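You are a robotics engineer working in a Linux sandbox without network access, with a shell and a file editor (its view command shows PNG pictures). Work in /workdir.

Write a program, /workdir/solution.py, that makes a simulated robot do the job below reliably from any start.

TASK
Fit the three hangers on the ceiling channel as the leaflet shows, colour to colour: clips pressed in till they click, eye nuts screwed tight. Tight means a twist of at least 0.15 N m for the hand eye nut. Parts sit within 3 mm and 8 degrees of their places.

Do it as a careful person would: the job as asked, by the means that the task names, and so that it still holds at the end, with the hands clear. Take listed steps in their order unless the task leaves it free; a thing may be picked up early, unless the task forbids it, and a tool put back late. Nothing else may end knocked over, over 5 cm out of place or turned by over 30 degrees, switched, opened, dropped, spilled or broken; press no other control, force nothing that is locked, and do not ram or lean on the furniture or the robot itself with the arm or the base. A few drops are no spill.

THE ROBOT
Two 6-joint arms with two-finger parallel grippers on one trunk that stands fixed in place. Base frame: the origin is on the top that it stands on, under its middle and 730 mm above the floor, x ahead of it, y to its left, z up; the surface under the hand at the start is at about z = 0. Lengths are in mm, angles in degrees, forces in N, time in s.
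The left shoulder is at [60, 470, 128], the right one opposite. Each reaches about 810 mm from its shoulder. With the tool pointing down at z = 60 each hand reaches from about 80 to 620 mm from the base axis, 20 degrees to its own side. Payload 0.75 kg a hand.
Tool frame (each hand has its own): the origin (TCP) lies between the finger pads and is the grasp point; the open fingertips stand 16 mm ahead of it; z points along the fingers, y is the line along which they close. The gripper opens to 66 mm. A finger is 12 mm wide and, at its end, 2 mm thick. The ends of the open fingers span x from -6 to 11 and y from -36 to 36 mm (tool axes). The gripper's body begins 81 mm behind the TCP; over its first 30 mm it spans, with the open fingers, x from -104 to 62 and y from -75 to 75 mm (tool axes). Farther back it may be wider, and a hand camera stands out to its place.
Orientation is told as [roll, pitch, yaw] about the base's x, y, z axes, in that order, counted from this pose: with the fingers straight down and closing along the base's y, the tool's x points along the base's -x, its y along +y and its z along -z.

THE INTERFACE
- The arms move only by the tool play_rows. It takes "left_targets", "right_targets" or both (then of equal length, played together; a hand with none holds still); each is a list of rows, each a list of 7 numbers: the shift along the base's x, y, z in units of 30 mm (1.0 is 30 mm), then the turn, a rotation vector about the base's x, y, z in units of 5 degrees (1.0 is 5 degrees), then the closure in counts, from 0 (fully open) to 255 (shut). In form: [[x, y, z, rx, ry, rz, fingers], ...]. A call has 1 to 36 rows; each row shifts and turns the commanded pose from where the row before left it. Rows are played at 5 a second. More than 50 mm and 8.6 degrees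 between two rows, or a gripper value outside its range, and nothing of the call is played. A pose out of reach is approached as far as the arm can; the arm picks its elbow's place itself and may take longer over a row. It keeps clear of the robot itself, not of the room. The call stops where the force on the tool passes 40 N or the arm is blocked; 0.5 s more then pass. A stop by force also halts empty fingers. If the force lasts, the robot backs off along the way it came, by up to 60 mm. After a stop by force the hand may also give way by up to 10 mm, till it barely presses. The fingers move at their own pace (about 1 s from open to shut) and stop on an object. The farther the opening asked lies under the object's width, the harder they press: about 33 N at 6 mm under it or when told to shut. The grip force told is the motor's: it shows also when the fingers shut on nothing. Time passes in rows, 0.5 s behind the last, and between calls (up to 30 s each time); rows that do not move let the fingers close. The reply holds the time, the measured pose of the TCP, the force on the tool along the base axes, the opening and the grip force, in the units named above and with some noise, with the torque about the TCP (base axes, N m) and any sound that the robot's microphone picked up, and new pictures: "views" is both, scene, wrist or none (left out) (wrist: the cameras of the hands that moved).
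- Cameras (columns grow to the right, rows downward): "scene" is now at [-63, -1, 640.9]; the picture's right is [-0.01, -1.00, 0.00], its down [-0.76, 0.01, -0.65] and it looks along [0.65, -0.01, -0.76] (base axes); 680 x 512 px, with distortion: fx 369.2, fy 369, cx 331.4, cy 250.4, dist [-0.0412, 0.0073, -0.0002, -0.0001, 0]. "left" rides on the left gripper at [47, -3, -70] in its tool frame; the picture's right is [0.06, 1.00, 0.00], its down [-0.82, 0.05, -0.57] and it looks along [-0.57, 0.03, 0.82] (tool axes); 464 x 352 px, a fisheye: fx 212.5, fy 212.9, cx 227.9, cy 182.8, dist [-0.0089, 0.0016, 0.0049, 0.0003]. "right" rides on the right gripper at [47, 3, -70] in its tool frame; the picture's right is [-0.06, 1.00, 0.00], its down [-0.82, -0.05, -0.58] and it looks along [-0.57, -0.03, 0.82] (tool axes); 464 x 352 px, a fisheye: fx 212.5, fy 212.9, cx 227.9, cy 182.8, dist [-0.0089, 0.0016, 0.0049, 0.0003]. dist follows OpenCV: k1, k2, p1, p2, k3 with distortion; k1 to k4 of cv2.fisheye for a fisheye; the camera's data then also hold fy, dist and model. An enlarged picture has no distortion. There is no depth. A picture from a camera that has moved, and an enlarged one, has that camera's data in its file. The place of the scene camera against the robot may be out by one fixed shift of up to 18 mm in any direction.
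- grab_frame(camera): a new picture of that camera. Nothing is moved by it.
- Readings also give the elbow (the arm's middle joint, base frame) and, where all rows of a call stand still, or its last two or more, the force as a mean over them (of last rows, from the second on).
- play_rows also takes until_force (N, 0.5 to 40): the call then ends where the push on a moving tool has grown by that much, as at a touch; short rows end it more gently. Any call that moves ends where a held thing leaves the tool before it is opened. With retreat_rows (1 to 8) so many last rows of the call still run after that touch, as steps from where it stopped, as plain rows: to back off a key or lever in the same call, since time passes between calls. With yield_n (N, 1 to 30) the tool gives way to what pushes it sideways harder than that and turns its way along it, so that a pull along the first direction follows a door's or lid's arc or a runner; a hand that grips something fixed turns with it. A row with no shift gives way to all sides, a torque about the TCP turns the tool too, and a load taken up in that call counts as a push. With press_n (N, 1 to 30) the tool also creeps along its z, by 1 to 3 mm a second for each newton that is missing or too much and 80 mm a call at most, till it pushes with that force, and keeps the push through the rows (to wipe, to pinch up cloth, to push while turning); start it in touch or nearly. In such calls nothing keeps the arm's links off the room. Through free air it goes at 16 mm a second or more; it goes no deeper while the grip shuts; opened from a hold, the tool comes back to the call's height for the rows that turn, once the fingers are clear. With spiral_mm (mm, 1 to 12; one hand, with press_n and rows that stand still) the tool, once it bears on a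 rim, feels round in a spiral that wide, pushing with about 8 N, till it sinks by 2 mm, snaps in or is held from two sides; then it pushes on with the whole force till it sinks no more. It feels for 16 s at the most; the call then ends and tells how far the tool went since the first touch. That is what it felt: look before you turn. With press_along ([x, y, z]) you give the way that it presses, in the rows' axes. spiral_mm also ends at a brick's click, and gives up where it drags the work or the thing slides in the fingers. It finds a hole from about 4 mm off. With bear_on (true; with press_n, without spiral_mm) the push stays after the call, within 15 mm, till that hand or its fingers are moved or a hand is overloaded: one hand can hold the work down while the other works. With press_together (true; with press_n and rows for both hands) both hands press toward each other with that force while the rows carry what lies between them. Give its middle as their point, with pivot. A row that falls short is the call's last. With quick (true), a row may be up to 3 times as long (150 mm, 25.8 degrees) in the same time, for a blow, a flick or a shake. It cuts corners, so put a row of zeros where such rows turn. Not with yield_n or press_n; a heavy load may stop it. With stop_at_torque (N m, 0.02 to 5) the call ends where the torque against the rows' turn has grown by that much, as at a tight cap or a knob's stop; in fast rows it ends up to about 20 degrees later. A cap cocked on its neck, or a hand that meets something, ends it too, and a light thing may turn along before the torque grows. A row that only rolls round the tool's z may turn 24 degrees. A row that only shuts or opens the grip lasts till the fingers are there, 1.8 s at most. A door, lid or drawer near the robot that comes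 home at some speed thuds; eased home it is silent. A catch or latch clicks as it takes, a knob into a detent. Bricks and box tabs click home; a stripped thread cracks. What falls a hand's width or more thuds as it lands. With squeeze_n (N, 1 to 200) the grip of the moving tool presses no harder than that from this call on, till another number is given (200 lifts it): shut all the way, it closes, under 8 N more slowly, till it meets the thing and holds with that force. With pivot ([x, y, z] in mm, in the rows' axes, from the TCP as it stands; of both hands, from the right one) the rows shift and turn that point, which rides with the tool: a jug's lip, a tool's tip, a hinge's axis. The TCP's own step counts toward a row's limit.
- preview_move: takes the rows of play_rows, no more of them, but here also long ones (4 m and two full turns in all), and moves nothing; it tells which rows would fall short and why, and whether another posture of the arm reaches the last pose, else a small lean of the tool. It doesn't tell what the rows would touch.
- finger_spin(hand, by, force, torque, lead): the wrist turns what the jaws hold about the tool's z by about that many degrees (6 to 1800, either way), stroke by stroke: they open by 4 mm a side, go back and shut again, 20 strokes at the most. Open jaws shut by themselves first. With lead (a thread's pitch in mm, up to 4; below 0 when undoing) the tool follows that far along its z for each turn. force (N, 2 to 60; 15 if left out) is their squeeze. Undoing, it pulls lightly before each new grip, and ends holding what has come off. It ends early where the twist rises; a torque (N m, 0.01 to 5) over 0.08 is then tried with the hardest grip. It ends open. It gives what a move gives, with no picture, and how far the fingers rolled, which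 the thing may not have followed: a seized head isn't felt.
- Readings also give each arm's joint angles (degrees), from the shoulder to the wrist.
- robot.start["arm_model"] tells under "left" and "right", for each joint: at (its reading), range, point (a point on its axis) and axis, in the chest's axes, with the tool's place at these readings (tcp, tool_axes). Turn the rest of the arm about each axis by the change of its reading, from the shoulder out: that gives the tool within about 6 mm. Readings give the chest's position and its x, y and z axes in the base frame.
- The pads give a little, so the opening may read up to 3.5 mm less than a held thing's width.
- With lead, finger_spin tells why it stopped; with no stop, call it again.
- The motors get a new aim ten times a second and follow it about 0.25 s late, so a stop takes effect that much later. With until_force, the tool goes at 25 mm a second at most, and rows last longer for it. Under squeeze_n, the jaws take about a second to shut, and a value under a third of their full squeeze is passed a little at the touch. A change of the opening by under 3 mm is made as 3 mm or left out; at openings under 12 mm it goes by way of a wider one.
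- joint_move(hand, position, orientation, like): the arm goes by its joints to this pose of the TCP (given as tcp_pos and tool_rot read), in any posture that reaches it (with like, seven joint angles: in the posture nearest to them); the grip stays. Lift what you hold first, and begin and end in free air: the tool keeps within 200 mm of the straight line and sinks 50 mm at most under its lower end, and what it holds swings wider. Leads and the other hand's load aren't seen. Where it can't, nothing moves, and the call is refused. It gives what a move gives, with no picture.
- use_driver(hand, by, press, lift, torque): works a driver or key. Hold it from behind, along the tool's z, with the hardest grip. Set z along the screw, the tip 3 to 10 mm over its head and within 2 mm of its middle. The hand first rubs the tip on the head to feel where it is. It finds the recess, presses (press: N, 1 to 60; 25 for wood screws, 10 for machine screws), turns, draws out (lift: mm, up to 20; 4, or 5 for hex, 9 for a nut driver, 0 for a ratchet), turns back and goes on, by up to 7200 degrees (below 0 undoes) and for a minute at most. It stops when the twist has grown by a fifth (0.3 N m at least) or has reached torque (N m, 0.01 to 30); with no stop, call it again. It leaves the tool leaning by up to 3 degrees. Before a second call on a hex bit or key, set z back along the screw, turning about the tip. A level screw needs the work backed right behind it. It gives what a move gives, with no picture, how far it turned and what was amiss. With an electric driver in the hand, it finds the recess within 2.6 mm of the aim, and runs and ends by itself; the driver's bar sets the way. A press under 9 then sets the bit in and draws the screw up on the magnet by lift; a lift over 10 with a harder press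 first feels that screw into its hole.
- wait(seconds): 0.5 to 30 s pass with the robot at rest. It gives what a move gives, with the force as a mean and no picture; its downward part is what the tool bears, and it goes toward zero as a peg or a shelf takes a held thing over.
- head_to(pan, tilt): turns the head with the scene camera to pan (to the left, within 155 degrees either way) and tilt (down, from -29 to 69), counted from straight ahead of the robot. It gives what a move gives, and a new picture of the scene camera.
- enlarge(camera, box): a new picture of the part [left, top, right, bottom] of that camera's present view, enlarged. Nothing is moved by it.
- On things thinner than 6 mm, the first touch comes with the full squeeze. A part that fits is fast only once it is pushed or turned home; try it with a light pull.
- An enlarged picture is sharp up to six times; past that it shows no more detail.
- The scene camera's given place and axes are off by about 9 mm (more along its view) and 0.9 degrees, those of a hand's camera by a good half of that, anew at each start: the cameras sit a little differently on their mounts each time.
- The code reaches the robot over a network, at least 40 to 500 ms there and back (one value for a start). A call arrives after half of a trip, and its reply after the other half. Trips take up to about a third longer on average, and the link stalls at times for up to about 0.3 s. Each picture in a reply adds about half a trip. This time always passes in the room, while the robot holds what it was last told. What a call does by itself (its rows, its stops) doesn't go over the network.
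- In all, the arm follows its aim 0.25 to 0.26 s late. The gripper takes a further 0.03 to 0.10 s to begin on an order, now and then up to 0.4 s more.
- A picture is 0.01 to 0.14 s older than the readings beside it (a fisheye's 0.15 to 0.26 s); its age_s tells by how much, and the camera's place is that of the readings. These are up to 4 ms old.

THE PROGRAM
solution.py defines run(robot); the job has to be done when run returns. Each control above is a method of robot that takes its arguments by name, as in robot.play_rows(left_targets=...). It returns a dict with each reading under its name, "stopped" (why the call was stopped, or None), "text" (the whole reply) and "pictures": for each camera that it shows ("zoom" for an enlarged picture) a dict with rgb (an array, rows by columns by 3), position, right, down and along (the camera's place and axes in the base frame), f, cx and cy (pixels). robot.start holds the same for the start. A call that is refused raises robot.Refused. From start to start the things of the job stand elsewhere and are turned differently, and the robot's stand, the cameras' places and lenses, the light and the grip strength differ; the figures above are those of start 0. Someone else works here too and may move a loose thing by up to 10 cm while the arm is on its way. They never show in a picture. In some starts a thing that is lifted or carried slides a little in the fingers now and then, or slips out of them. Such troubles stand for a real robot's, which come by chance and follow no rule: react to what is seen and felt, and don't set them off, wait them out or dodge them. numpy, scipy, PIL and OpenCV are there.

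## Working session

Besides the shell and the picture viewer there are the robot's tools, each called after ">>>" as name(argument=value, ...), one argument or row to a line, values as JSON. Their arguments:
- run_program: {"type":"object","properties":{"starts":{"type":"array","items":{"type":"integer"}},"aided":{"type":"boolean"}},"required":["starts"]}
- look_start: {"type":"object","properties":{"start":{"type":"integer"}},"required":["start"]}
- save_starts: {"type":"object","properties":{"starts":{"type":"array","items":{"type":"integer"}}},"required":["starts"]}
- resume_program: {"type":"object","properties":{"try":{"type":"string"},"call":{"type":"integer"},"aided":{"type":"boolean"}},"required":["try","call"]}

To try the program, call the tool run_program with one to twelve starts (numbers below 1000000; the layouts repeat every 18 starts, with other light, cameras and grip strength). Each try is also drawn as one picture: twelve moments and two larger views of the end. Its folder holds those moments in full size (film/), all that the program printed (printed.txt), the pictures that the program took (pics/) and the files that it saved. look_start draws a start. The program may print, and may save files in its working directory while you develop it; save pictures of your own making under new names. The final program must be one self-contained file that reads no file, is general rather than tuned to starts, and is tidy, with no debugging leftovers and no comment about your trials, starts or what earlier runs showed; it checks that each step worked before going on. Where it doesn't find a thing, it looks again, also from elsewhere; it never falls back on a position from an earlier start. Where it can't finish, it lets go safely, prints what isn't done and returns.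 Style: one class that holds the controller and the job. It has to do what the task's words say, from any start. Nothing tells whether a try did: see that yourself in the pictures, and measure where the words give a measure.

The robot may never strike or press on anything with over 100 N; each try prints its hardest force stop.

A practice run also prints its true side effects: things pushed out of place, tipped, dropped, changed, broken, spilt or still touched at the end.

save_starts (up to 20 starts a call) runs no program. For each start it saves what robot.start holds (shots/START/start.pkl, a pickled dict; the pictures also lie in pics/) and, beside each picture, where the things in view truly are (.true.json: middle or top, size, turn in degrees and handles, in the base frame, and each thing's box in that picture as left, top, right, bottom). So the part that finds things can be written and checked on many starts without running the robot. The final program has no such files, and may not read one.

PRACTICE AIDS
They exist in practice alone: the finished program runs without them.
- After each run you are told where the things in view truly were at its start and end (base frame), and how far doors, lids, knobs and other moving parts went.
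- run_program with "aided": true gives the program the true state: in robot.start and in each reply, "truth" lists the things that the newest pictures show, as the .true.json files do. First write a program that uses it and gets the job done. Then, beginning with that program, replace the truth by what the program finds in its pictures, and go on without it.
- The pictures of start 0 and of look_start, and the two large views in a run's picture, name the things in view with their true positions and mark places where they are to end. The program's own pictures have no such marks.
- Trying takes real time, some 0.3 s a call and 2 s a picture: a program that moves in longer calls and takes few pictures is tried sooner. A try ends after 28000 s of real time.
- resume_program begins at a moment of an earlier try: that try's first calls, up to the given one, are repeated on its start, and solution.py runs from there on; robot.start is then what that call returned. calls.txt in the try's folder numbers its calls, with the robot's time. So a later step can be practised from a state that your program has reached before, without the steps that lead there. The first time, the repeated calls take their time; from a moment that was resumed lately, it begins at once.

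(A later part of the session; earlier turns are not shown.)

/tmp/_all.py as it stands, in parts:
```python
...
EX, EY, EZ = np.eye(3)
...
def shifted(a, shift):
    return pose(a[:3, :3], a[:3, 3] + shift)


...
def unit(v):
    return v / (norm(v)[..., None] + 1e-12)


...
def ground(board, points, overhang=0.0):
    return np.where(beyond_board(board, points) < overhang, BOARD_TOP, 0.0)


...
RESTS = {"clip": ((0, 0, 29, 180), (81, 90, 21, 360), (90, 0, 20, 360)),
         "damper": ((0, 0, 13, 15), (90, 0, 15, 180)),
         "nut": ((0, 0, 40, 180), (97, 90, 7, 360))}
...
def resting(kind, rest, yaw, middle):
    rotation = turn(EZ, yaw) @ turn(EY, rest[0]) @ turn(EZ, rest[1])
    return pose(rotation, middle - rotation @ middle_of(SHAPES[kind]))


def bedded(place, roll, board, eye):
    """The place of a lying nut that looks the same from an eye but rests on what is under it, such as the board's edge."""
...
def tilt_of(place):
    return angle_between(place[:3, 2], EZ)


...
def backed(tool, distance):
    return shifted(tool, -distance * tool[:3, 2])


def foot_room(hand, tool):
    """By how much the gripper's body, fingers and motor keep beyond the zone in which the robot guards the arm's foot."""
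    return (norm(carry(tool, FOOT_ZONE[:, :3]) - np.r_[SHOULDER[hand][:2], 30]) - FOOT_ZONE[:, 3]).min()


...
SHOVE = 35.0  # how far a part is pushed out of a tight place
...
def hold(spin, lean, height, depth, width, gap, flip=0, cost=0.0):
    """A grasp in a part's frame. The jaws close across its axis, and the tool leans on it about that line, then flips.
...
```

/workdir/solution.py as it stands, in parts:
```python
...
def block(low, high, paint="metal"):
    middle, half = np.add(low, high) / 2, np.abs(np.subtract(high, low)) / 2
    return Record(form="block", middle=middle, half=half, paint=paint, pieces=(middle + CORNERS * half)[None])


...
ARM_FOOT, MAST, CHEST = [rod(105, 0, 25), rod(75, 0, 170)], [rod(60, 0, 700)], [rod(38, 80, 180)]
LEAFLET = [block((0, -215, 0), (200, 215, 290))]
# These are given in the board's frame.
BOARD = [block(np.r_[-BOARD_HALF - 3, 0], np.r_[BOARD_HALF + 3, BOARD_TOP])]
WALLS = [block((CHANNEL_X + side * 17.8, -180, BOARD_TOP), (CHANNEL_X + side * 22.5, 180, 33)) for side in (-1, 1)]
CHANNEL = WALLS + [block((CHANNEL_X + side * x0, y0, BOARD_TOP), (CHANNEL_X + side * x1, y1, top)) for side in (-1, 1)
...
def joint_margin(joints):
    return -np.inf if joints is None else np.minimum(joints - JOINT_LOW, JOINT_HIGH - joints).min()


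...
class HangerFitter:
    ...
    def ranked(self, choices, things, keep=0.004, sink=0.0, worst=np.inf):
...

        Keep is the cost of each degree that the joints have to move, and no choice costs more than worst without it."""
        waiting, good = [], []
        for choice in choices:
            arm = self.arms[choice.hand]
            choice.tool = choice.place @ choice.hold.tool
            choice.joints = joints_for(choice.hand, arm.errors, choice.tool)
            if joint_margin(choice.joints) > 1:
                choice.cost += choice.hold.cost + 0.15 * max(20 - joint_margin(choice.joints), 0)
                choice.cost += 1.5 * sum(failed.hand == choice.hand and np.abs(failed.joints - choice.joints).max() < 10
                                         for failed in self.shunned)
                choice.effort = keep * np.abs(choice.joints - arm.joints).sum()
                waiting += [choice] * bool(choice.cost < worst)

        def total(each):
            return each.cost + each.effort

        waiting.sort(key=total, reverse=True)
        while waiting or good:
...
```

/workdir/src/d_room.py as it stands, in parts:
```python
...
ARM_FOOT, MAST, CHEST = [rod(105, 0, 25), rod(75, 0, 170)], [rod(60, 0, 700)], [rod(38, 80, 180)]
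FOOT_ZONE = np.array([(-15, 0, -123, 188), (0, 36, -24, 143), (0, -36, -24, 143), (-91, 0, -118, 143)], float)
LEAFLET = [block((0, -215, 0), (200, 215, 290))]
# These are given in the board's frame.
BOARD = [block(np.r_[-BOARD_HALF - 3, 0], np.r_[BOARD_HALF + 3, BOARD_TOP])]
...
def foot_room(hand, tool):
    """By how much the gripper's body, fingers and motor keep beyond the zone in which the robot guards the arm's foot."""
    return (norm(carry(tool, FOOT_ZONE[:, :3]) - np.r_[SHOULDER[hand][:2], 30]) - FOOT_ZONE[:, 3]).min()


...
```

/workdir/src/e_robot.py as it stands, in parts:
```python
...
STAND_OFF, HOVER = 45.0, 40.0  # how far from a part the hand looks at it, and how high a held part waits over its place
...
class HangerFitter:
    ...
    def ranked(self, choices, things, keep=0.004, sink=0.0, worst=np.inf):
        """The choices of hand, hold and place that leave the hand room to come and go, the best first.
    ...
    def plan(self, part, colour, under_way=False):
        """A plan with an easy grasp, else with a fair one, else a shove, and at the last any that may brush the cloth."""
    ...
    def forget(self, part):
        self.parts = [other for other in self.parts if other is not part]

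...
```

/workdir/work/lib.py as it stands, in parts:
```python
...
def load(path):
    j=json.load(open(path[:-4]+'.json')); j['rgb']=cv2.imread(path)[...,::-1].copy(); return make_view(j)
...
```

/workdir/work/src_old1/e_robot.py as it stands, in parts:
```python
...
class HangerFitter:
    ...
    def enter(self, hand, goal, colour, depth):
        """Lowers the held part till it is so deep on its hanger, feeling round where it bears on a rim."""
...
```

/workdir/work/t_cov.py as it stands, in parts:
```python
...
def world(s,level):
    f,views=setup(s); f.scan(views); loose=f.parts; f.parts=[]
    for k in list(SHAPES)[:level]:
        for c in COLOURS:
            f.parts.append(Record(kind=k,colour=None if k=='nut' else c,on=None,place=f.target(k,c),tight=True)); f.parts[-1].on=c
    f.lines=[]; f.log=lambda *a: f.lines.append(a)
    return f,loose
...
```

```bash
cd /workdir && cat > work/t_52.py <<'E'
import sys; sys.path.insert(0,'/workdir/work'); from t_cov import *
F,_=world(13,2); allp=F.parts
real=foot_room; G=HangerFitter.ranked.__globals__
cases=[]
for s in range(18):
    for t in json.load(open(sorted(glob.glob(f'/workdir/shots/{s}/pics/*scene*.true.json'))[0]))['things']:
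        c=np.array(t['centre'])
        if t['name'].endswith('nut') and np.hypot(c[0]-60,c[1]+470)<252: cases.append((s,t))
def chain2(f,p,c):
    out=[]; start=p.place; f.parts.append(p)
    for i in range(5):
        pl=f.plan(p,c)
        if pl is None: out.append('FAIL'); break
        a=f.lines[-1]; ms=[round(min(real(x.hand,backed(x.tool,b)) for b in (0,STAND_OFF))) for x in f.trying]
        if pl.action=='shove':
            out.append(f"SHOVE{a[5][0]}[{a[6]}]{a[8][:2]}m{ms}"); p.place=shifted(p.place,SHOVE*unit(a[8])); continue
        out.append(f"{a[4]}{a[5][0]}[{a[6]}]w{pl.hold.width}({a[9][0]:.0f},{a[9][1]:.0f})m{ms}"); p.place=pl.goal
        if pl.action=='fit': break
    f.forget(p); p.place=start
    return out
if __name__=='__main__':
  for s,t in cases[int(sys.argv[1])::2]:
    m=np.array(t['centre'])+F.board[:3,3]-[347.5,-43 if s in (11,15) else -93,0]
    pl=bedded(resting('nut',RESTS['nut'][1],t['yaw'],m),90,F.board,m+1e5*EZ)
    print(s,t['centre'],t['yaw'],t['tilt'],round(tilt_of(pl)),flush=True)
    for fr in (lambda *a:99,real):
        G['foot_room']=fr; F.parts=list(allp); t0=time.time()
        print('    ',' '.join(chain2(F,Record(kind='nut',colour=None,on=None,place=pl,views=[]),'green')),'%.0fs'%(time.time()-t0),flush=True)
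E
(for i in 0 1; do OMP_NUM_THREADS=1 OPENBLAS_NUM_THREADS=1 timeout 500 python3 -u work/t_52.py $i > work/o52_$i.txt 2>&1 & done; wait); cat work/o52_*.txt
```

```text
0 [226.0, -336.0, 22.0] -23.0 97 97
     1r[1.2 4.1]w6(129,-156)m[47, 139] 0r[0.0 2.1]w6(269,24)m[179, 359] 0s
     1r[1.2 4.1]w6(129,-156)m[47, 139] 0r[0.0 2.1]w6(269,24)m[179, 359] 0s
2 [220.0, -364.0, 22.0] -147.0 97 97
     2r[3.6 6.6]w6(162,-204)m[52, 91] 1r[1.6 3.2]w6(129,-156)m[24, 139] 0r[0.0 2.1]w6(269,24)m[179, 359] 1s
     2r[3.6 6.6]w6(162,-204)m[52, 91] 1r[1.6 3.2]w6(129,-156)m[24, 139] 0r[0.0 2.1]w6(269,24)m[179, 359] 1s
5 [191.0, -363.0, 22.0] 4.0 97 80
     1r[3.6 6.6]w14(129,-156)m[-4, 136] 0r[0.0 2.1]w6(269,24)m[179, 359] 0s
     1r[8.2 6.6]w14(129,-156)m[-4, 136] 0r[0.0 2.1]w6(269,24)m[179, 359] 1s
8 [244.0, -315.0, 26.0] 26.0 92 97
     1r[1.2 4.4]w6(409,-226)m[106, 253] 0r[0.0 2.1]w6(269,24)m[286, 359] 0s
     1r[1.2 4.4]w6(409,-226)m[106, 253] 0r[0.0 2.1]w6(269,24)m[286, 359] 0s
9 [185.0, -349.0, 18.0] -136.0 103 104
     2r[6.1 8.8]w14(157,-199)m[44, 110] 1r[2.2 3.3]w6(129,-156)m[8, 137] 0r[0.0 2.1]w6(269,24)m[179, 359] 1s
     2r[6.1 8.8]w14(157,-199)m[44, 110] 1r[4.0 3.3]w6(129,-156)m[8, 137] 0r[0.0 2.1]w6(269,24)m[179, 359] 1s
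17 [285.0, -390.0, 22.0] 176.0 97 97
     2r[2.7 4.1]w6(322,-371)m[24, 137] 1r[1.2 4.0]w6(409,-226)m[137, 253] 0r[0.0 2.1]w6(269,24)m[286, 359] 1s
     2r[2.7 4.1]w6(322,-371)m[24, 137] 1r[1.2 4.0]w6(409,-226)m[137, 253] 0r[0.0 2.1]w6(269,24)m[286, 359] 1s
1 [204.0, -363.0, 20.0] 66.0 93 97
     1r[5.7 5.4]w6(129,-156)m[36, 137] 0r[0.0 2.1]w6(269,24)m[179, 359] 1s
     1r[5.7 5.4]w6(129,-156)m[36, 137] 0r[0.0 2.1]w6(269,24)m[179, 359] 1s
4 [179.0, -276.0, 16.0] -93.0 111 97
     SHOVEr[8.5][-44.   0.]m[116] 2r[3.6 5.9]w6(164,-208)m[67, 88] 1r[1.3 3.2]w6(129,-156)m[32, 139] 0r[0.0 2.1]w6(269,24)m[179, 359] 3s
     SHOVEr[8.5][-44.   0.]m[116] 2r[3.6 5.9]w6(164,-208)m[67, 88] 1r[1.3 3.2]w6(129,-156)m[32, 139] 0r[0.0 2.1]w6(269,24)m[179, 359] 3s
7 [213.0, -274.0, 22.0] 153.0 97 97
     1r[1.2 3.7]w6(129,-156)m[69, 139] 0r[0.0 2.1]w6(269,24)m[179, 359] 0s
     1r[1.2 3.7]w6(129,-156)m[69, 139] 0r[0.0 2.1]w6(269,24)m[179, 359] 0s
8 [302.0, -411.0, 22.0] -82.0 97 97
     1r[1.5 4.6]w6(409,-226)m[63, 253] 0r[0.0 2.1]w6(269,24)m[286, 359] 0s
     1r[1.5 4.6]w6(409,-226)m[63, 253] 0r[0.0 2.1]w6(269,24)m[286, 359] 0s
14 [181.0, -349.0, 16.0] 17.0 83 83
     1r[3.6 6.5]w14(129,-156)m[4, 136] 0r[0.0 2.1]w6(269,24)m[179, 359] 0s
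     1r[4.2 7.1]w6(129,-156)m[16, 138] 0r[0.0 2.1]w6(269,24)m[179, 359] 0s
```

```bash
cd /workdir && cat > work/t_53.py <<'E'
import sys; sys.path.insert(0,'/workdir/work'); from t_52 import *
F.cloth=[]
for xy in ([(135,-235),(150,-280)],[(120,-200),(215,-330)])[int(sys.argv[1])]:
  for yaw in range(0,360,30):
    m=np.r_[xy,0.]; m[2]=ground(F.board,m)+RESTS['nut'][1][2]
    pl=bedded(resting('nut',RESTS['nut'][1],yaw,m),90,F.board,m+1e5*EZ); o=[]
    for fr in (lambda *a:99,real):
        G['foot_room']=fr; F.parts=list(allp)
        o.append(' '.join(chain2(F,Record(kind='nut',colour=None,on=None,place=pl,views=[]),'green')[:-1]))
    print(xy,yaw,o[0],'' if o[0]==o[1] else '\n        -> '+o[1],flush=True)
E
(for i in 0 1; do OMP_NUM_THREADS=1 OPENBLAS_NUM_THREADS=1 timeout 500 python3 -u work/t_53.py $i > work/o53_$i.txt 2>&1 & done; wait); cat work/o53_*.txt
```

```text
(135, -235) 0 2r[1.2 3.3]w6(163,-211)m[76, 116] 1r[1.2 3.2]w6(101,-156)m[116, 136] 
(135, -235) 30 2r[2.6 3.3]w6(163,-211)m[95, 116] 1r[1.2 3.2]w6(101,-156)m[116, 136] 
(135, -235) 60 1r[2.4 4.5]w6(129,-156)m[112, 137] 
(135, -235) 90 1r[1.2 3.3]w6(129,-156)m[112, 139] 
(135, -235) 120 1r[1.2 3.3]w6(129,-156)m[91, 139] 
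(135, -235) 150 1r[0.6 2.7]w6(129,-156)m[73, 138] 
(135, -235) 180 1r[0.6 2.7]w6(129,-156)m[60, 138] 
(135, -235) 210 1r[1.1 2.7]w6(129,-156)m[20, 138] 
(135, -235) 240 2r[3.6 5.7]w6(163,-136)m[98, 155] 1r[1.2 3.2]w6(129,-86)m[94, 144] 
(135, -235) 270 2r[3.6 5.7]w6(163,-136)m[98, 155] 1r[1.2 3.2]w6(129,-86)m[94, 144] 
(135, -235) 300 1r[1.4 3.3]w6(129,-156)m[26, 139] 
(135, -235) 330 1r[2.4 4.5]w6(129,-156)m[66, 137] 
(150, -280) 0 1r[0.0 2.4]w6(129,-156)m[41, 138] 
(150, -280) 30 1r[3.9 4.2]w6(129,-226)m[63, 128] 
(150, -280) 60 1r[4.2 6.0]w6(129,-156)m[82, 138] 
(150, -280) 90 1r[3.4 5.8]w6(129,-156)m[71, 139] 
(150, -280) 120 1r[0.0 2.4]w6(129,-156)m[49, 138] 
(150, -280) 150 1r[0.6 3.0]w6(129,-156)m[35, 138] 
(150, -280) 180 1r[0.7 3.0]w6(129,-156)m[14, 138] 
        -> 1r[0.8 3.0]w6(129,-156)m[14, 138]
(150, -280) 210 2r[3.0 5.4]w6(148,-123)m[47, 148] 1r[2.2 3.2]w6(129,-86)m[18, 144] 
(150, -280) 240 2r[4.2 6.5]w6(163,-206)m[66, 90] 1r[1.4 3.2]w6(129,-156)m[28, 139] 
(150, -280) 270 2r[4.2 6.5]w6(163,-206)m[58, 90] 1r[1.4 3.2]w6(129,-156)m[28, 139] 
(150, -280) 300 1r[2.3 4.0]w6(129,-156)m[4, 138] 
        -> 1r[4.4 5.4]w6(129,-156)m[11, 138]
(150, -280) 330 1r[0.0 2.4]w6(129,-156)m[31, 138] 
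(120, -200) 0 2r[1.2 3.1]w6(169,-156)m[103, 140] 1r[1.2 3.2]w6(129,-86)m[136, 144] 
(120, -200) 30 1r[4.6 5.5]w6(129,-156)m[128, 139] 
(120, -200) 60 1r[1.2 3.1]w6(129,-156)m[142, 139] 
(120, -200) 90 1r[1.2 3.1]w6(129,-156)m[145, 139] 
(120, -200) 120 2r[2.3 3.1]w6(169,-156)m[124, 140] 1r[1.2 3.2]w6(129,-86)m[136, 144] 
(120, -200) 150 1r[1.2 3.1]w6(129,-156)m[106, 139] 
(120, -200) 180 1r[1.2 3.1]w6(129,-156)m[95, 139] 
(120, -200) 210 1r[1.2 3.1]w6(129,-156)m[53, 139] 
(120, -200) 240 1r[4.8 4.3]w6(129,-156)m[14, 137] 
        -> 1r[5.0 4.3]w6(129,-156)m[14, 137]
(120, -200) 270 2r[3.6 5.5]w6(163,-136)m[126, 155] 1r[1.2 3.2]w6(129,-86)m[94, 144] 
(120, -200) 300 1r[1.2 3.1]w6(129,-156)m[47, 139] 
(120, -200) 330 1r[3.6 5.5]w6(129,-156)m[90, 139] 
(215, -330) 0 1r[1.2 4.1]w6(129,-156)m[59, 139] 
(215, -330) 30 1r[1.2 4.1]w6(129,-156)m[79, 139] 
(215, -330) 60 2r[3.6 6.5]w6(109,-190)m[66, 177] 1r[1.2 3.2]w6(129,-86)m[186, 144] 
(215, -330) 90 1r[3.6 6.5]w6(129,-156)m[57, 138] 
(215, -330) 120 1r[1.2 4.1]w6(129,-156)m[37, 139] 
(215, -330) 150 1r[1.2 4.1]w6(129,-156)m[28, 139] 
(215, -330) 180 1r[6.2 5.3]w6(129,-156)m[3, 137] 
        -> 2r[3.6 6.5]w6(163,-206)m[48, 90] 1r[1.4 3.2]w6(129,-156)m[28, 139]
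(215, -330) 210 2r[3.6 6.5]w6(163,-206)m[66, 90] 1r[1.4 3.2]w6(129,-156)m[28, 139] 
(215, -330) 240 2r[3.6 6.5]w6(163,-206)m[62, 90] 1r[1.4 3.2]w6(129,-156)m[28, 139] 
(215, -330) 270 1r[3.1 5.3]w6(129,-156)m[9, 137] 
        -> 1r[4.6 5.3]w6(129,-156)m[9, 137]
(215, -330) 300 1r[1.2 4.1]w6(129,-156)m[29, 139] 
(215, -330) 330 1r[1.2 4.1]w6(129,-156)m[40, 139] 
```

```bash
cd /workdir && sed -n 1,54p src/e_robot.py; sed -n 600,720p src/e_robot.py; sed -n 905,1018p src/e_robot.py; cat runs/046_start36/printed.txt | cut -c1-260 | head -40
```

```text
# ---------------------------------------------------------------- the controller and the job

SLACK = np.array([0.31, 0.5, 0.43, 0.17, 0.12, 0.28])  # how far a moving joint trails its command
DROOP = np.array([0, 0.15, 0.14, 0.7, 0.6, 0])  # how far a joint hangs under its command, per N m of the arm's weight
COMPLIANCE = 0.21  # how far a joint gives way to a push, per N m
ROW_UNITS = np.array([30, 30, 30, 5, 5, 5])
SIDE = {"left": 1, "right": -1}
HOP = 12.0
FIRST_TURN, LAST_TURN = -160.0, 165.0  # where the last joint begins and ends screwing
TIGHT, VERY_TIGHT = 0.3, 0.5  # N m as read, of which the wrist's own friction is about 0.05
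SQUEEZE = {"clip": 200, "damper": 9, "nut": 200}
STAND_OFF, HOVER = 45.0, 40.0  # how far from a part the hand looks at it, and how high a held part waits over its place
PEEK = 40.0  # how far the fingers open for the camera to see between them
# How high the hand may travel, and how far it is then drawn in.
CRUISES = ((0, 0), (68, 0), (92, 0), (125, 20), (170, 60), (230, 100), (280, 180))
# Where the right hand looks at the texture to learn its errors: x, y, z, yaw, and lean about its own x and y.
LESSONS = ((250, -380, 210, 0, 0, 0), (290, -260, 190, 70, 20, 0), (230, -160, 180, 150, 0, 15),
           (250, -120, 170, 40, -20, -30), (210, -200, 170, -50, -25, 0), (290, -330, 160, -110, 0, -20),
           (330, -300, 160, -10, 30, -35))

# Where the right hand looks for parts that the scene camera does not show: x, y and yaw.
LOOKOUTS = ((290, -420, 0), (270, -230, 20), (230, -100, 50), (300, -250, 130), (330, -400, -70), (200, -200, 170))


def eased(length, pace):
    """The distances after each row of a move that speeds up to pace and slows down again."""
    count = 1
    while True:
        rows = np.arange(count)
        speeds = np.minimum(pace, np.minimum(0.2 * (rows + 1), 0.04 * (count - rows) ** 1.6))
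        if speeds.sum() >= length:
            return np.cumsum(speeds) * length / speeds.sum()
        count += 1


def look_out(kind, goal, grip):
    """The place for a held part from which the hand's camera sees both the part and its goal."""
    return shifted(goal, (ENTRY[kind] + 22) * EZ - 30 * (goal @ inverse(grip))[:3, 0])


def holding(hand, joints):
    """The command that holds the joints at these angles."""
    return joints - DROOP * gravity_torques(hand, joints)


class Setback(Exception):
    """A step did not work out."""


class HangerFitter:
    def __init__(self, robot):
        self.robot, self.reading, self.heard = robot, robot.start, ""
        self.log("hanger", count, gap(place, found), round(share, 2), view=view, shapes=[(shape, found)], count=count, prior=place, held=held)
        return found if share > 0.45 else None

    # ------------------------------------------------------------ handling

    def park(self, hand):
        self.travel(hand, pointing_down((270, 540 * SIDE[hand], 280)))

    def learn(self, hand):
        """Looks at the texture from several poses, which tells where the hand truly is."""
        mirror = np.array([1, -SIDE[hand], 1])
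        for x, y, z, yaw, roll, pitch in LESSONS:
            yaw, roll = yaw * mirror[1], roll * mirror[1]
            self.travel(hand, pose(turn(EZ, yaw) @ turn((roll, pitch, 0)) @ DOWN, mirror * (x, y, z)))
            self.sight(hand)
        if len(self.arms[hand].sightings) < 4:
            raise Setback(f"the {hand} hand's camera does not find its place")

    def use(self, hand):
        """Makes a hand the working one, with the other out of its way."""
        if self.working != hand:
            if self.working:
                self.park(self.working)
            self.working = hand
            if len(self.arms[hand].sightings) < 4:
                self.learn(hand)

    def approach(self, part, colour, plan):
        """Brings a hand before a part, and gives the plan that still holds when it has looked from there."""
        for _ in range(4):
            if plan is None:
                raise Setback(f"a {part.kind} lies where no hand can take it")
            hand, ready = plan.hand, backed(plan.tool, STAND_OFF)
            self.use(hand)
            self.grip(hand, plan.hold.opening or PEEK)
            self.travel(hand, ready)
            self.inspect(hand, part)
            plan = self.plan(part, colour, under_way=True)
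            if plan and plan.hand == hand:
                step = gap(ready, backed(plan.tool, STAND_OFF))
                if norm(step[:3]) < 14 and norm(step[3:]) < 14:
                    return plan
        raise Setback(f"the {part.kind} does not show in one place")

    def reach_in(self, hand, tool, grasp):
        self.grip(hand, grasp.opening)
        self.line(hand, backed(tool, 30))
        self.line(hand, backed(tool, 5), 0.3)
        self.settle(hand, tool)

    def shove(self, plan):
        self.reach_in(plan.hand, plan.tool, plan.hold)
        self.line(plan.hand, plan.goal, 0.15)
        self.log("shoved", gap(self.tool(plan.hand), plan.goal), self.reading[plan.hand + "_force"])
        self.line(plan.hand, backed(plan.goal, STAND_OFF), 0.3)
        self.shunned += self.trying
        self.look_again()

    def close_on(self, hand, part, tool, grasp):
        """Closes the fingers on a part from the tool's pose before it."""
        self.reach_in(hand, tool, grasp)
        self.grip(hand, 0, squeeze_n=SQUEEZE[part.kind])
        self.log("closed", self.opening(hand), self.reading[hand + "_grasp_force"], gap(self.tool(hand), tool))
        part.hold, part.grip = grasp, inverse(grasp.tool)
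        part.grip[[0, 2], 3] += carry(inverse(self.tool(hand)), tool[:3, 3])[[0, 2]]
        if not self.holds(hand, part):
            self.release(hand, part)
            raise Setback(f"the fingers did not close on the {part.kind} as they should")

    def holds(self, hand, part):
        return -4.5 < self.opening(hand) - part.hold.width < 2.5

    def pick(self, part, plan):
        self.close_on(plan.hand, part, plan.tool, plan.hold)
        self.arms[plan.hand].held = part
        self.line(plan.hand, shifted(self.tool(plan.hand), HOVER * EZ))
        self.check_hold(plan.hand)

    def check_hold(self, hand):
        part = self.arms[hand].held
        if self.opening(hand) < 2.5:
            self.lose(hand)
        if not self.holds(hand, part):
            raise Setback(f"the {part.kind} has slipped in the fingers")

    def bring(self, hand, place):
        """Carries the held part to a place in the air, and measures how it is held there."""
        part = self.arms[hand].held
        self.travel(hand, place @ inverse(part.grip))
        self.check_hold(hand)
        self.sight(hand)
        self.measure_grip(hand)

    def height_over(self, hand, goal):
        return (self.tool(hand) @ self.arms[hand].held.grip)[2, 3] - goal[2, 3]

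    def press(self, hand, force):
        """Strains the joints so that the tool bears straight down with about that force."""
        arm = self.arms[hand]
        links, change = link_poses(hand, arm.joints), (self.reading[hand + "_force"] - force * EZ) * [0.5, 0.5, 1]
        torques = [np.cross(links[-1][:3, 3] - link[:3, 3], change) @ link[:3, :3] @ axis / 1000
                   for link, axis in zip(links, AXES)]
        self.send(hand, np.linspace(arm.aim, arm.aim + COMPLIANCE * np.array(torques), 3)[1:])
        self.log("  press", force, self.tool(hand)[:3, 3], self.reading[hand + "_force"], self.reading.get("heard") or "")

    def meets(self, hand, force, within):
        """Whether the tool, pushed down with a light force, is held within so many mm."""
        start = self.tool(hand)[2, 3]
        for count in range(8):
            before = self.tool(hand)[2, 3]
            self.press(hand, force)
            height, borne = self.tool(hand)[2, 3], self.reading[hand + "_force"][2] / force
            if abs(height - start) > within:
                break
            if abs(height - before) < 0.6 and borne > 0.7:
                return True
            if abs(height - start) < 3 and borne < 0.4 and count > 2:
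                self.arms[hand].anchored = False
                raise Setback("the arm does not go down")
        return False

            self.grip(pick.hand, pick.hold.opening)
            self.travel(pick.hand, backed(pick.tool, STAND_OFF))
            self.sight(pick.hand)
            if not has_looked and not self.measure_nut(pick.hand, part):
                self.forget(part)
                raise Setback("the nut is not on its stud")
        self.close_on(pick.hand, part, pick.tool, pick.hold)
        self.tighten(pick.hand, part)

    # ------------------------------------------------------------ the job

    def note(self, step, setback):
        """Tells of a setback, and makes the poses that led to it less likely to be chosen again."""
        print(f"{step}: {setback}")
        self.shunned, self.trying = self.shunned + self.trying, []

    def is_done(self, kind, colour):
        return any(part.kind == kind and (kind != "nut" or part.tight) for part in self.fitted(colour))

    def choose(self, kind, colour):
        """A loose part for the hanger of a colour, and a plan for it; a shove only if no other part will do."""
        self.search(kind, colour)
        loose, shoves = self.loose(kind, colour), []
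        for part in sorted(loose, key=lambda p: (tilt_of(p.place) > 45, norm(centre_of(p) - self.seats[colour][:3, 3]))):
            plan = self.plan(part, colour)
            if plan and plan.action != "shove":
                return part, plan
            shoves += [(part, plan)] * bool(plan)
        if not shoves:
            for part in loose:
                self.doubt(part)
            raise Setback(f"no {kind} is to be seen where a hand can take it")
        return shoves[0]

    def fit(self, kind, colour):
        """Fits one part, first standing it up or moving it where it can be taken from above."""
        if len(self.fitted(colour)) == len(SHAPES):
            return self.retighten(self.fitted(colour)[-1])
        for _ in range(6):
            part, plan = self.choose(kind, colour)
            plan = self.approach(part, colour, plan)
            if plan.action == "shove":
                self.shove(plan)
                continue
            self.pick(part, plan)
            if plan.action == "fit":
                fitting = {"clip": self.fit_clip, "damper": self.fit_damper, "nut": self.fit_nut}[kind]
                return fitting(plan.hand, plan.goal, colour)
            self.bring(plan.hand, shifted(plan.goal, HOVER * EZ))
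            self.set_down(plan.hand, plan.goal)
        raise Setback(f"the {kind} does not come to stand where it can be taken")

    def withdraw(self):
        """Lets go safely of what the working hand holds, and takes the hand out of the way."""
        hand = self.working
        for _ in range(3 * bool(hand)):
            arm = self.arms[hand]
            part = arm.held
            try:
                if part and not part.on:
                    self.follow(hand, [raised(hand, arm.joints, HOVER, 0)], 0.3)
                    if self.opening(hand) < 2.5:
                        self.lose(hand)
                    self.put_away(hand)
                elif part or self.reading[hand + "_grasp_force"] > 3 and self.opening(hand) > 2.5:
                    arm.held = None
                    self.grip(hand, self.opening(hand) + 20)
                if self.tool(hand)[2, 3] < 170:
                    self.follow(hand, [raised(hand, arm.joints, HOVER, 0)], 0.3)
                return self.park(hand)
            except Setback as setback:
                self.note("drawing back", setback)
                self.anchor(hand)

    def look_again(self):
        self.withdraw()
        self.scan(self.scene_views(self.board))

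    def fit_all(self, kind):
        """Fits a kind of part on every hanger, first those that lie in the way, coming back to those that gave trouble."""
        def turn_of(colour):
            in_the_way = [part for part in self.loose(kind, colour) if at_channel(self.board, centre_of(part))]
            return tries[colour] - 1.5 * bool(in_the_way)

        tries = dict.fromkeys(COLOURS, 0)
        while left := [colour for colour in COLOURS if tries[colour] < 7 and not self.is_done(kind, colour)]:
            colour = min(left, key=turn_of)
            tries[colour] += 1
            try:
                self.fit(kind, colour)
                self.log("DONE", kind, colour)
            except Setback as setback:
                self.note(f"{colour} {kind}", setback)
                self.log("SETBACK", kind, colour, setback)
                self.look_again()
        if not all(self.is_done(kind, colour) for colour in COLOURS):
            raise Setback(f"not every {kind} could be fitted")

    def run(self):
        try:
            for hand in HANDS:
                self.park(hand)
            self.survey()
            for kind in SHAPES:
                self.look_again()
                self.fit_all(kind)
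        except Setback as setback:
            print(f"stopping: {setback}")
        self.withdraw()
        left = [f"{colour} {kind}" for kind in SHAPES for colour in COLOURS if not self.is_done(kind, colour)]
        print("not done: " + ", ".join(left) if left else "all three hangers are fitted and their nuts are tight")

    def log(self, *a, **k):
        pass
green clip: the clip is no longer where it was seen
green nut: the arm does not get where it is sent
drawing back: the arm does not get where it is sent
OFF 440 from [ 49. -27. 157.  40.  37. 104.] aim [ 51. -23. 158.  46.  32. 100.] is [ 49. -27. 157.  42.  36. 103.] [48.6, -26.7, 0.0, 157.4, 41.7, 35.9, 102.9] F [-0.3, 0.2, 0.6] [-0.02, 0.02, 0.02] | t: 800.4 left_tcp_pos: [275.6, 521.2, 279.6] left_tool_rot
OFF 441 from [ 49. -27. 157.  42.  36. 103.] aim [ 49. -27. 157.  42.  36. 103.] is [ 47. -30. 157.  39.  40. 106.] [47.3, -29.9, 0.0, 156.9, 38.5, 39.9, 105.6] F [-0.6, 0.9, -2.4] [0.02, -0.02, -0.04] | t: 802.6 left_tcp_pos: [275.6, 521.2, 279.6] left_tool_r
OFF 442 from [ 47. -30. 157.  39.  40. 106.] aim [ 54. -15. 158.  57.  25.  90.] is [ 49. -27. 157.  41.  36. 103.] [48.5, -26.6, 0.0, 157.1, 41.4, 36.1, 102.9] F [0.6, -1.4, 1.2] [-0.01, -0.06, 0.02] | t: 804.0 left_tcp_pos: [275.6, 521.2, 279.6] left_tool_ro
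blue nut: the arm does not get where it is sent
OFF 443 from [ 49. -27. 157.  41.  36. 103.] aim [ 49. -27. 157.  41.  36. 103.] is [ 43. -35. 155.  35.  48. 106.] [42.9, -35.1, 0.0, 154.8, 35.4, 48.5, 106.2] F [-0.6, 0.9, -1.3] [0.04, -0.02, -0.01] | t: 806.2 left_tcp_pos: [275.6, 521.2, 279.6] left_tool_r
```

```bash
cd /workdir && sed -e 's/for xy in .*/for xy in ([(135,-235)],[(132,-245)])[int(sys.argv[1])]:/' -e 's/range(0,360,30)/range(200,310,8)/' work/t_53.py > work/t_54.py; (for i in 0 1; do OMP_NUM_THREADS=1 OPENBLAS_NUM_THREADS=1 timeout 500 python3 -u work/t_54.py $i > work/o54_$i.txt 2>&1 & done; wait); cat work/o54_*.txt; cat work/build.py
```

```text
(135, -235) 200 1r[0.0 2.1]w6(129,-156)m[32, 138] 
(135, -235) 208 1r[1.0 2.7]w6(129,-156)m[22, 138] 
(135, -235) 216 1r[1.4 2.7]w6(129,-156)m[13, 138] 
        -> 1r[2.0 2.7]w6(129,-156)m[13, 138]
(135, -235) 224 1r[3.5 4.5]w6(129,-156)m[5, 137] 
        -> 1r[5.9 4.5]w6(129,-156)m[5, 137]
(135, -235) 232 2r[3.6 5.7]w6(153,-125)m[97, 167] 1r[2.7 3.9]w6(101,-121)m[41, 201] 
(135, -235) 240 2r[3.6 5.7]w6(163,-136)m[98, 155] 1r[1.2 3.2]w6(129,-86)m[94, 144] 
(135, -235) 248 2r[3.6 5.7]w6(160,-132)m[99, 159] 1r[1.2 3.2]w6(129,-86)m[84, 144] 
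(135, -235) 256 2r[3.6 5.7]w6(157,-127)m[99, 164] 1r[2.0 3.9]w6(101,-121)m[56, 201] 
(135, -235) 264 2r[3.6 5.7]w6(152,-124)m[98, 168] 1r[2.9 3.9]w6(101,-121)m[37, 201] 
(135, -235) 272 2r[3.6 5.7]w6(163,-135)m[97, 156] 1r[1.2 3.2]w6(129,-86)m[92, 144] 
(135, -235) 280 1r[3.6 4.5]w6(129,-156)m[4, 137] 
        -> 1r[6.3 4.5]w6(129,-156)m[4, 137]
(135, -235) 288 1r[2.1 3.3]w6(129,-156)m[12, 139] 
        -> 1r[2.8 3.3]w6(129,-156)m[12, 139]
(135, -235) 296 1r[1.6 3.3]w6(129,-156)m[21, 139] 
(135, -235) 304 1r[1.2 3.3]w6(129,-156)m[32, 139] 
(132, -245) 200 1r[1.4 3.4]w6(129,-156)m[23, 139] 
(132, -245) 208 1r[1.9 3.4]w6(129,-156)m[13, 139] 
        -> 1r[2.4 3.4]w6(129,-156)m[13, 139]
(132, -245) 216 1r[2.3 3.4]w6(129,-156)m[4, 139] 
        -> 1r[3.6 4.6]w6(129,-156)m[13, 137]
(132, -245) 224 1r[4.2 4.6]w6(129,-156)m[-3, 137] 
        -> 2r[3.6 5.8]w6(158,-128)m[82, 163] 1r[1.8 3.2]w6(129,-86)m[71, 144]
(132, -245) 232 2r[3.6 5.8]w6(153,-125)m[86, 167] 1r[2.7 3.9]w6(101,-121)m[41, 201] 
(132, -245) 240 2r[3.6 5.8]w6(163,-136)m[89, 155] 1r[1.2 3.2]w6(129,-86)m[94, 144] 
(132, -245) 248 2r[3.6 5.8]w6(160,-132)m[89, 159] 1r[1.2 3.2]w6(129,-86)m[84, 144] 
(132, -245) 256 2r[3.6 5.8]w6(157,-127)m[89, 164] 1r[2.0 3.9]w6(101,-121)m[56, 201] 
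(132, -245) 264 2r[3.6 5.8]w6(152,-124)m[89, 168] 1r[2.9 3.9]w6(101,-121)m[37, 201] 
(132, -245) 272 2r[3.6 5.8]w6(163,-135)m[87, 156] 1r[1.2 3.2]w6(129,-86)m[92, 144] 
(132, -245) 280 1r[5.5 4.6]w6(129,-156)m[-4, 137] 
        -> 2r[3.6 5.8]w6(159,-131)m[82, 161] 1r[1.4 3.2]w6(129,-86)m[81, 144]
(132, -245) 288 1r[2.4 3.4]w6(129,-156)m[3, 139] 
        -> 1r[3.9 4.6]w6(129,-156)m[12, 137]
(132, -245) 296 1r[1.9 3.4]w6(129,-156)m[12, 139] 
        -> 1r[2.6 3.4]w6(129,-156)m[12, 139]
(132, -245) 304 1r[1.5 3.4]w6(129,-156)m[23, 139] 
import glob,re,subprocess,sys
src=''.join(open(f).read() for f in sorted(glob.glob('/workdir/src/*.py')))
src=src[:src.index('\n    def log(self')]
src=''.join(l for l in src.splitlines(True) if not l.lstrip().startswith('self.log(') and '#DEV' not in l)
src=src.rstrip('\n')+'\n\n\ndef run(robot):\n    HangerFitter(robot).run()\n'
open(sys.argv[1] if len(sys.argv)>1 else '/workdir/solution.py','w').write(src)
compile(src,'solution.py','exec'); print(len(src.splitlines()),'lines; longest',max(map(len,src.splitlines())))
```

```bash
cd /workdir && python3 - <<'E'
import sys; sys.path.insert(0,'work'); from ed import *
sub(E,'''                choice.cost += choice.hold.cost + 0.15 * max(20 - joint_margin(choice.joints), 0)
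                choice.cost += 0.25 * max(15 - min(foot_room(choice.hand, backed(choice.tool, back)) for back in (0, STAND_OFF)), 0)
''','''                near = min(foot_room(choice.hand, tool) for tool in (choice.tool, backed(choice.tool, STAND_OFF)))
                choice.cost += choice.hold.cost + 0.15 * max(20 - joint_margin(choice.joints), 0) + 0.25 * max(15 - near, 0)
''')
sub(R,'''FOOT_ZONE = np.array([(-15, 0, -123, 188), (0, 36, -24, 143), (0, -36, -24, 143), (-91, 0, -118, 143)], float)
LEAFLET = [block((0, -215, 0), (200, 215, 290))]
''','''LEAFLET = [block((0, -215, 0), (200, 215, 290))]
# Points in the tool's frame, and how far the robot keeps each of them from the middle of the arm's foot.
FOOT_ZONE = np.array([(-15, 0, -123, 188), (0, 36, -24, 143), (0, -36, -24, 143), (-91, 0, -118, 143)], float)
''')
sub(R,'''By how much the gripper's body, fingers and motor keep beyond the zone in which the robot guards the arm's foot.''','''By how much the gripper keeps out of the zone round the arm's foot that the robot does not enter.''')
E
python3 work/build.py && diff work/good_044.py solution.py; python3 -m pyflakes solution.py 2>&1 | head; OMP_NUM_THREADS=1 timeout 200 python3 -u work/t_52.py 0 | tail -9
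```

```text
2105 lines; longest 128
929a930,931
> # Points in the tool's frame, and how far the robot keeps each of them from the middle of the arm's foot.
> FOOT_ZONE = np.array([(-15, 0, -123, 188), (0, 36, -24, 143), (0, -36, -24, 143), (-91, 0, -118, 143)], float)
1006a1009,1013
> def foot_room(hand, tool):
>     """By how much the gripper keeps out of the zone round the arm's foot that the robot does not enter."""
>     return (norm(carry(tool, FOOT_ZONE[:, :3]) - np.r_[SHOULDER[hand][:2], 30]) - FOOT_ZONE[:, 3]).min()
> 
> 
1394c1401,1402
<                 choice.cost += choice.hold.cost + 0.15 * max(20 - joint_margin(choice.joints), 0)
---
>                 near = min(foot_room(choice.hand, tool) for tool in (choice.tool, backed(choice.tool, STAND_OFF)))
>                 choice.cost += choice.hold.cost + 0.15 * max(20 - joint_margin(choice.joints), 0) + 0.25 * max(15 - near, 0)
python3.13: No module named pyflakes
8 [244.0, -315.0, 26.0] 26.0 92 97
     1r[1.2 4.4]w6(409,-226)m[106, 253] 0r[0.0 2.1]w6(269,24)m[286, 359] 0s
     1r[1.2 4.4]w6(409,-226)m[106, 253] 0r[0.0 2.1]w6(269,24)m[286, 359] 0s
9 [185.0, -349.0, 18.0] -136.0 103 104
     2r[6.1 8.8]w14(157,-199)m[44, 110] 1r[2.2 3.3]w6(129,-156)m[8, 137] 0r[0.0 2.1]w6(269,24)m[179, 359] 1s
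     2r[6.1 8.8]w14(157,-199)m[44, 110] 1r[4.0 3.3]w6(129,-156)m[8, 137] 0r[0.0 2.1]w6(269,24)m[179, 359] 1s
17 [285.0, -390.0, 22.0] 176.0 97 97
     2r[2.7 4.1]w6(322,-371)m[24, 137] 1r[1.2 4.0]w6(409,-226)m[137, 253] 0r[0.0 2.1]w6(269,24)m[286, 359] 1s
     2r[2.7 4.1]w6(322,-371)m[24, 137] 1r[1.2 4.0]w6(409,-226)m[137, 253] 0r[0.0 2.1]w6(269,24)m[286, 359] 1s
```

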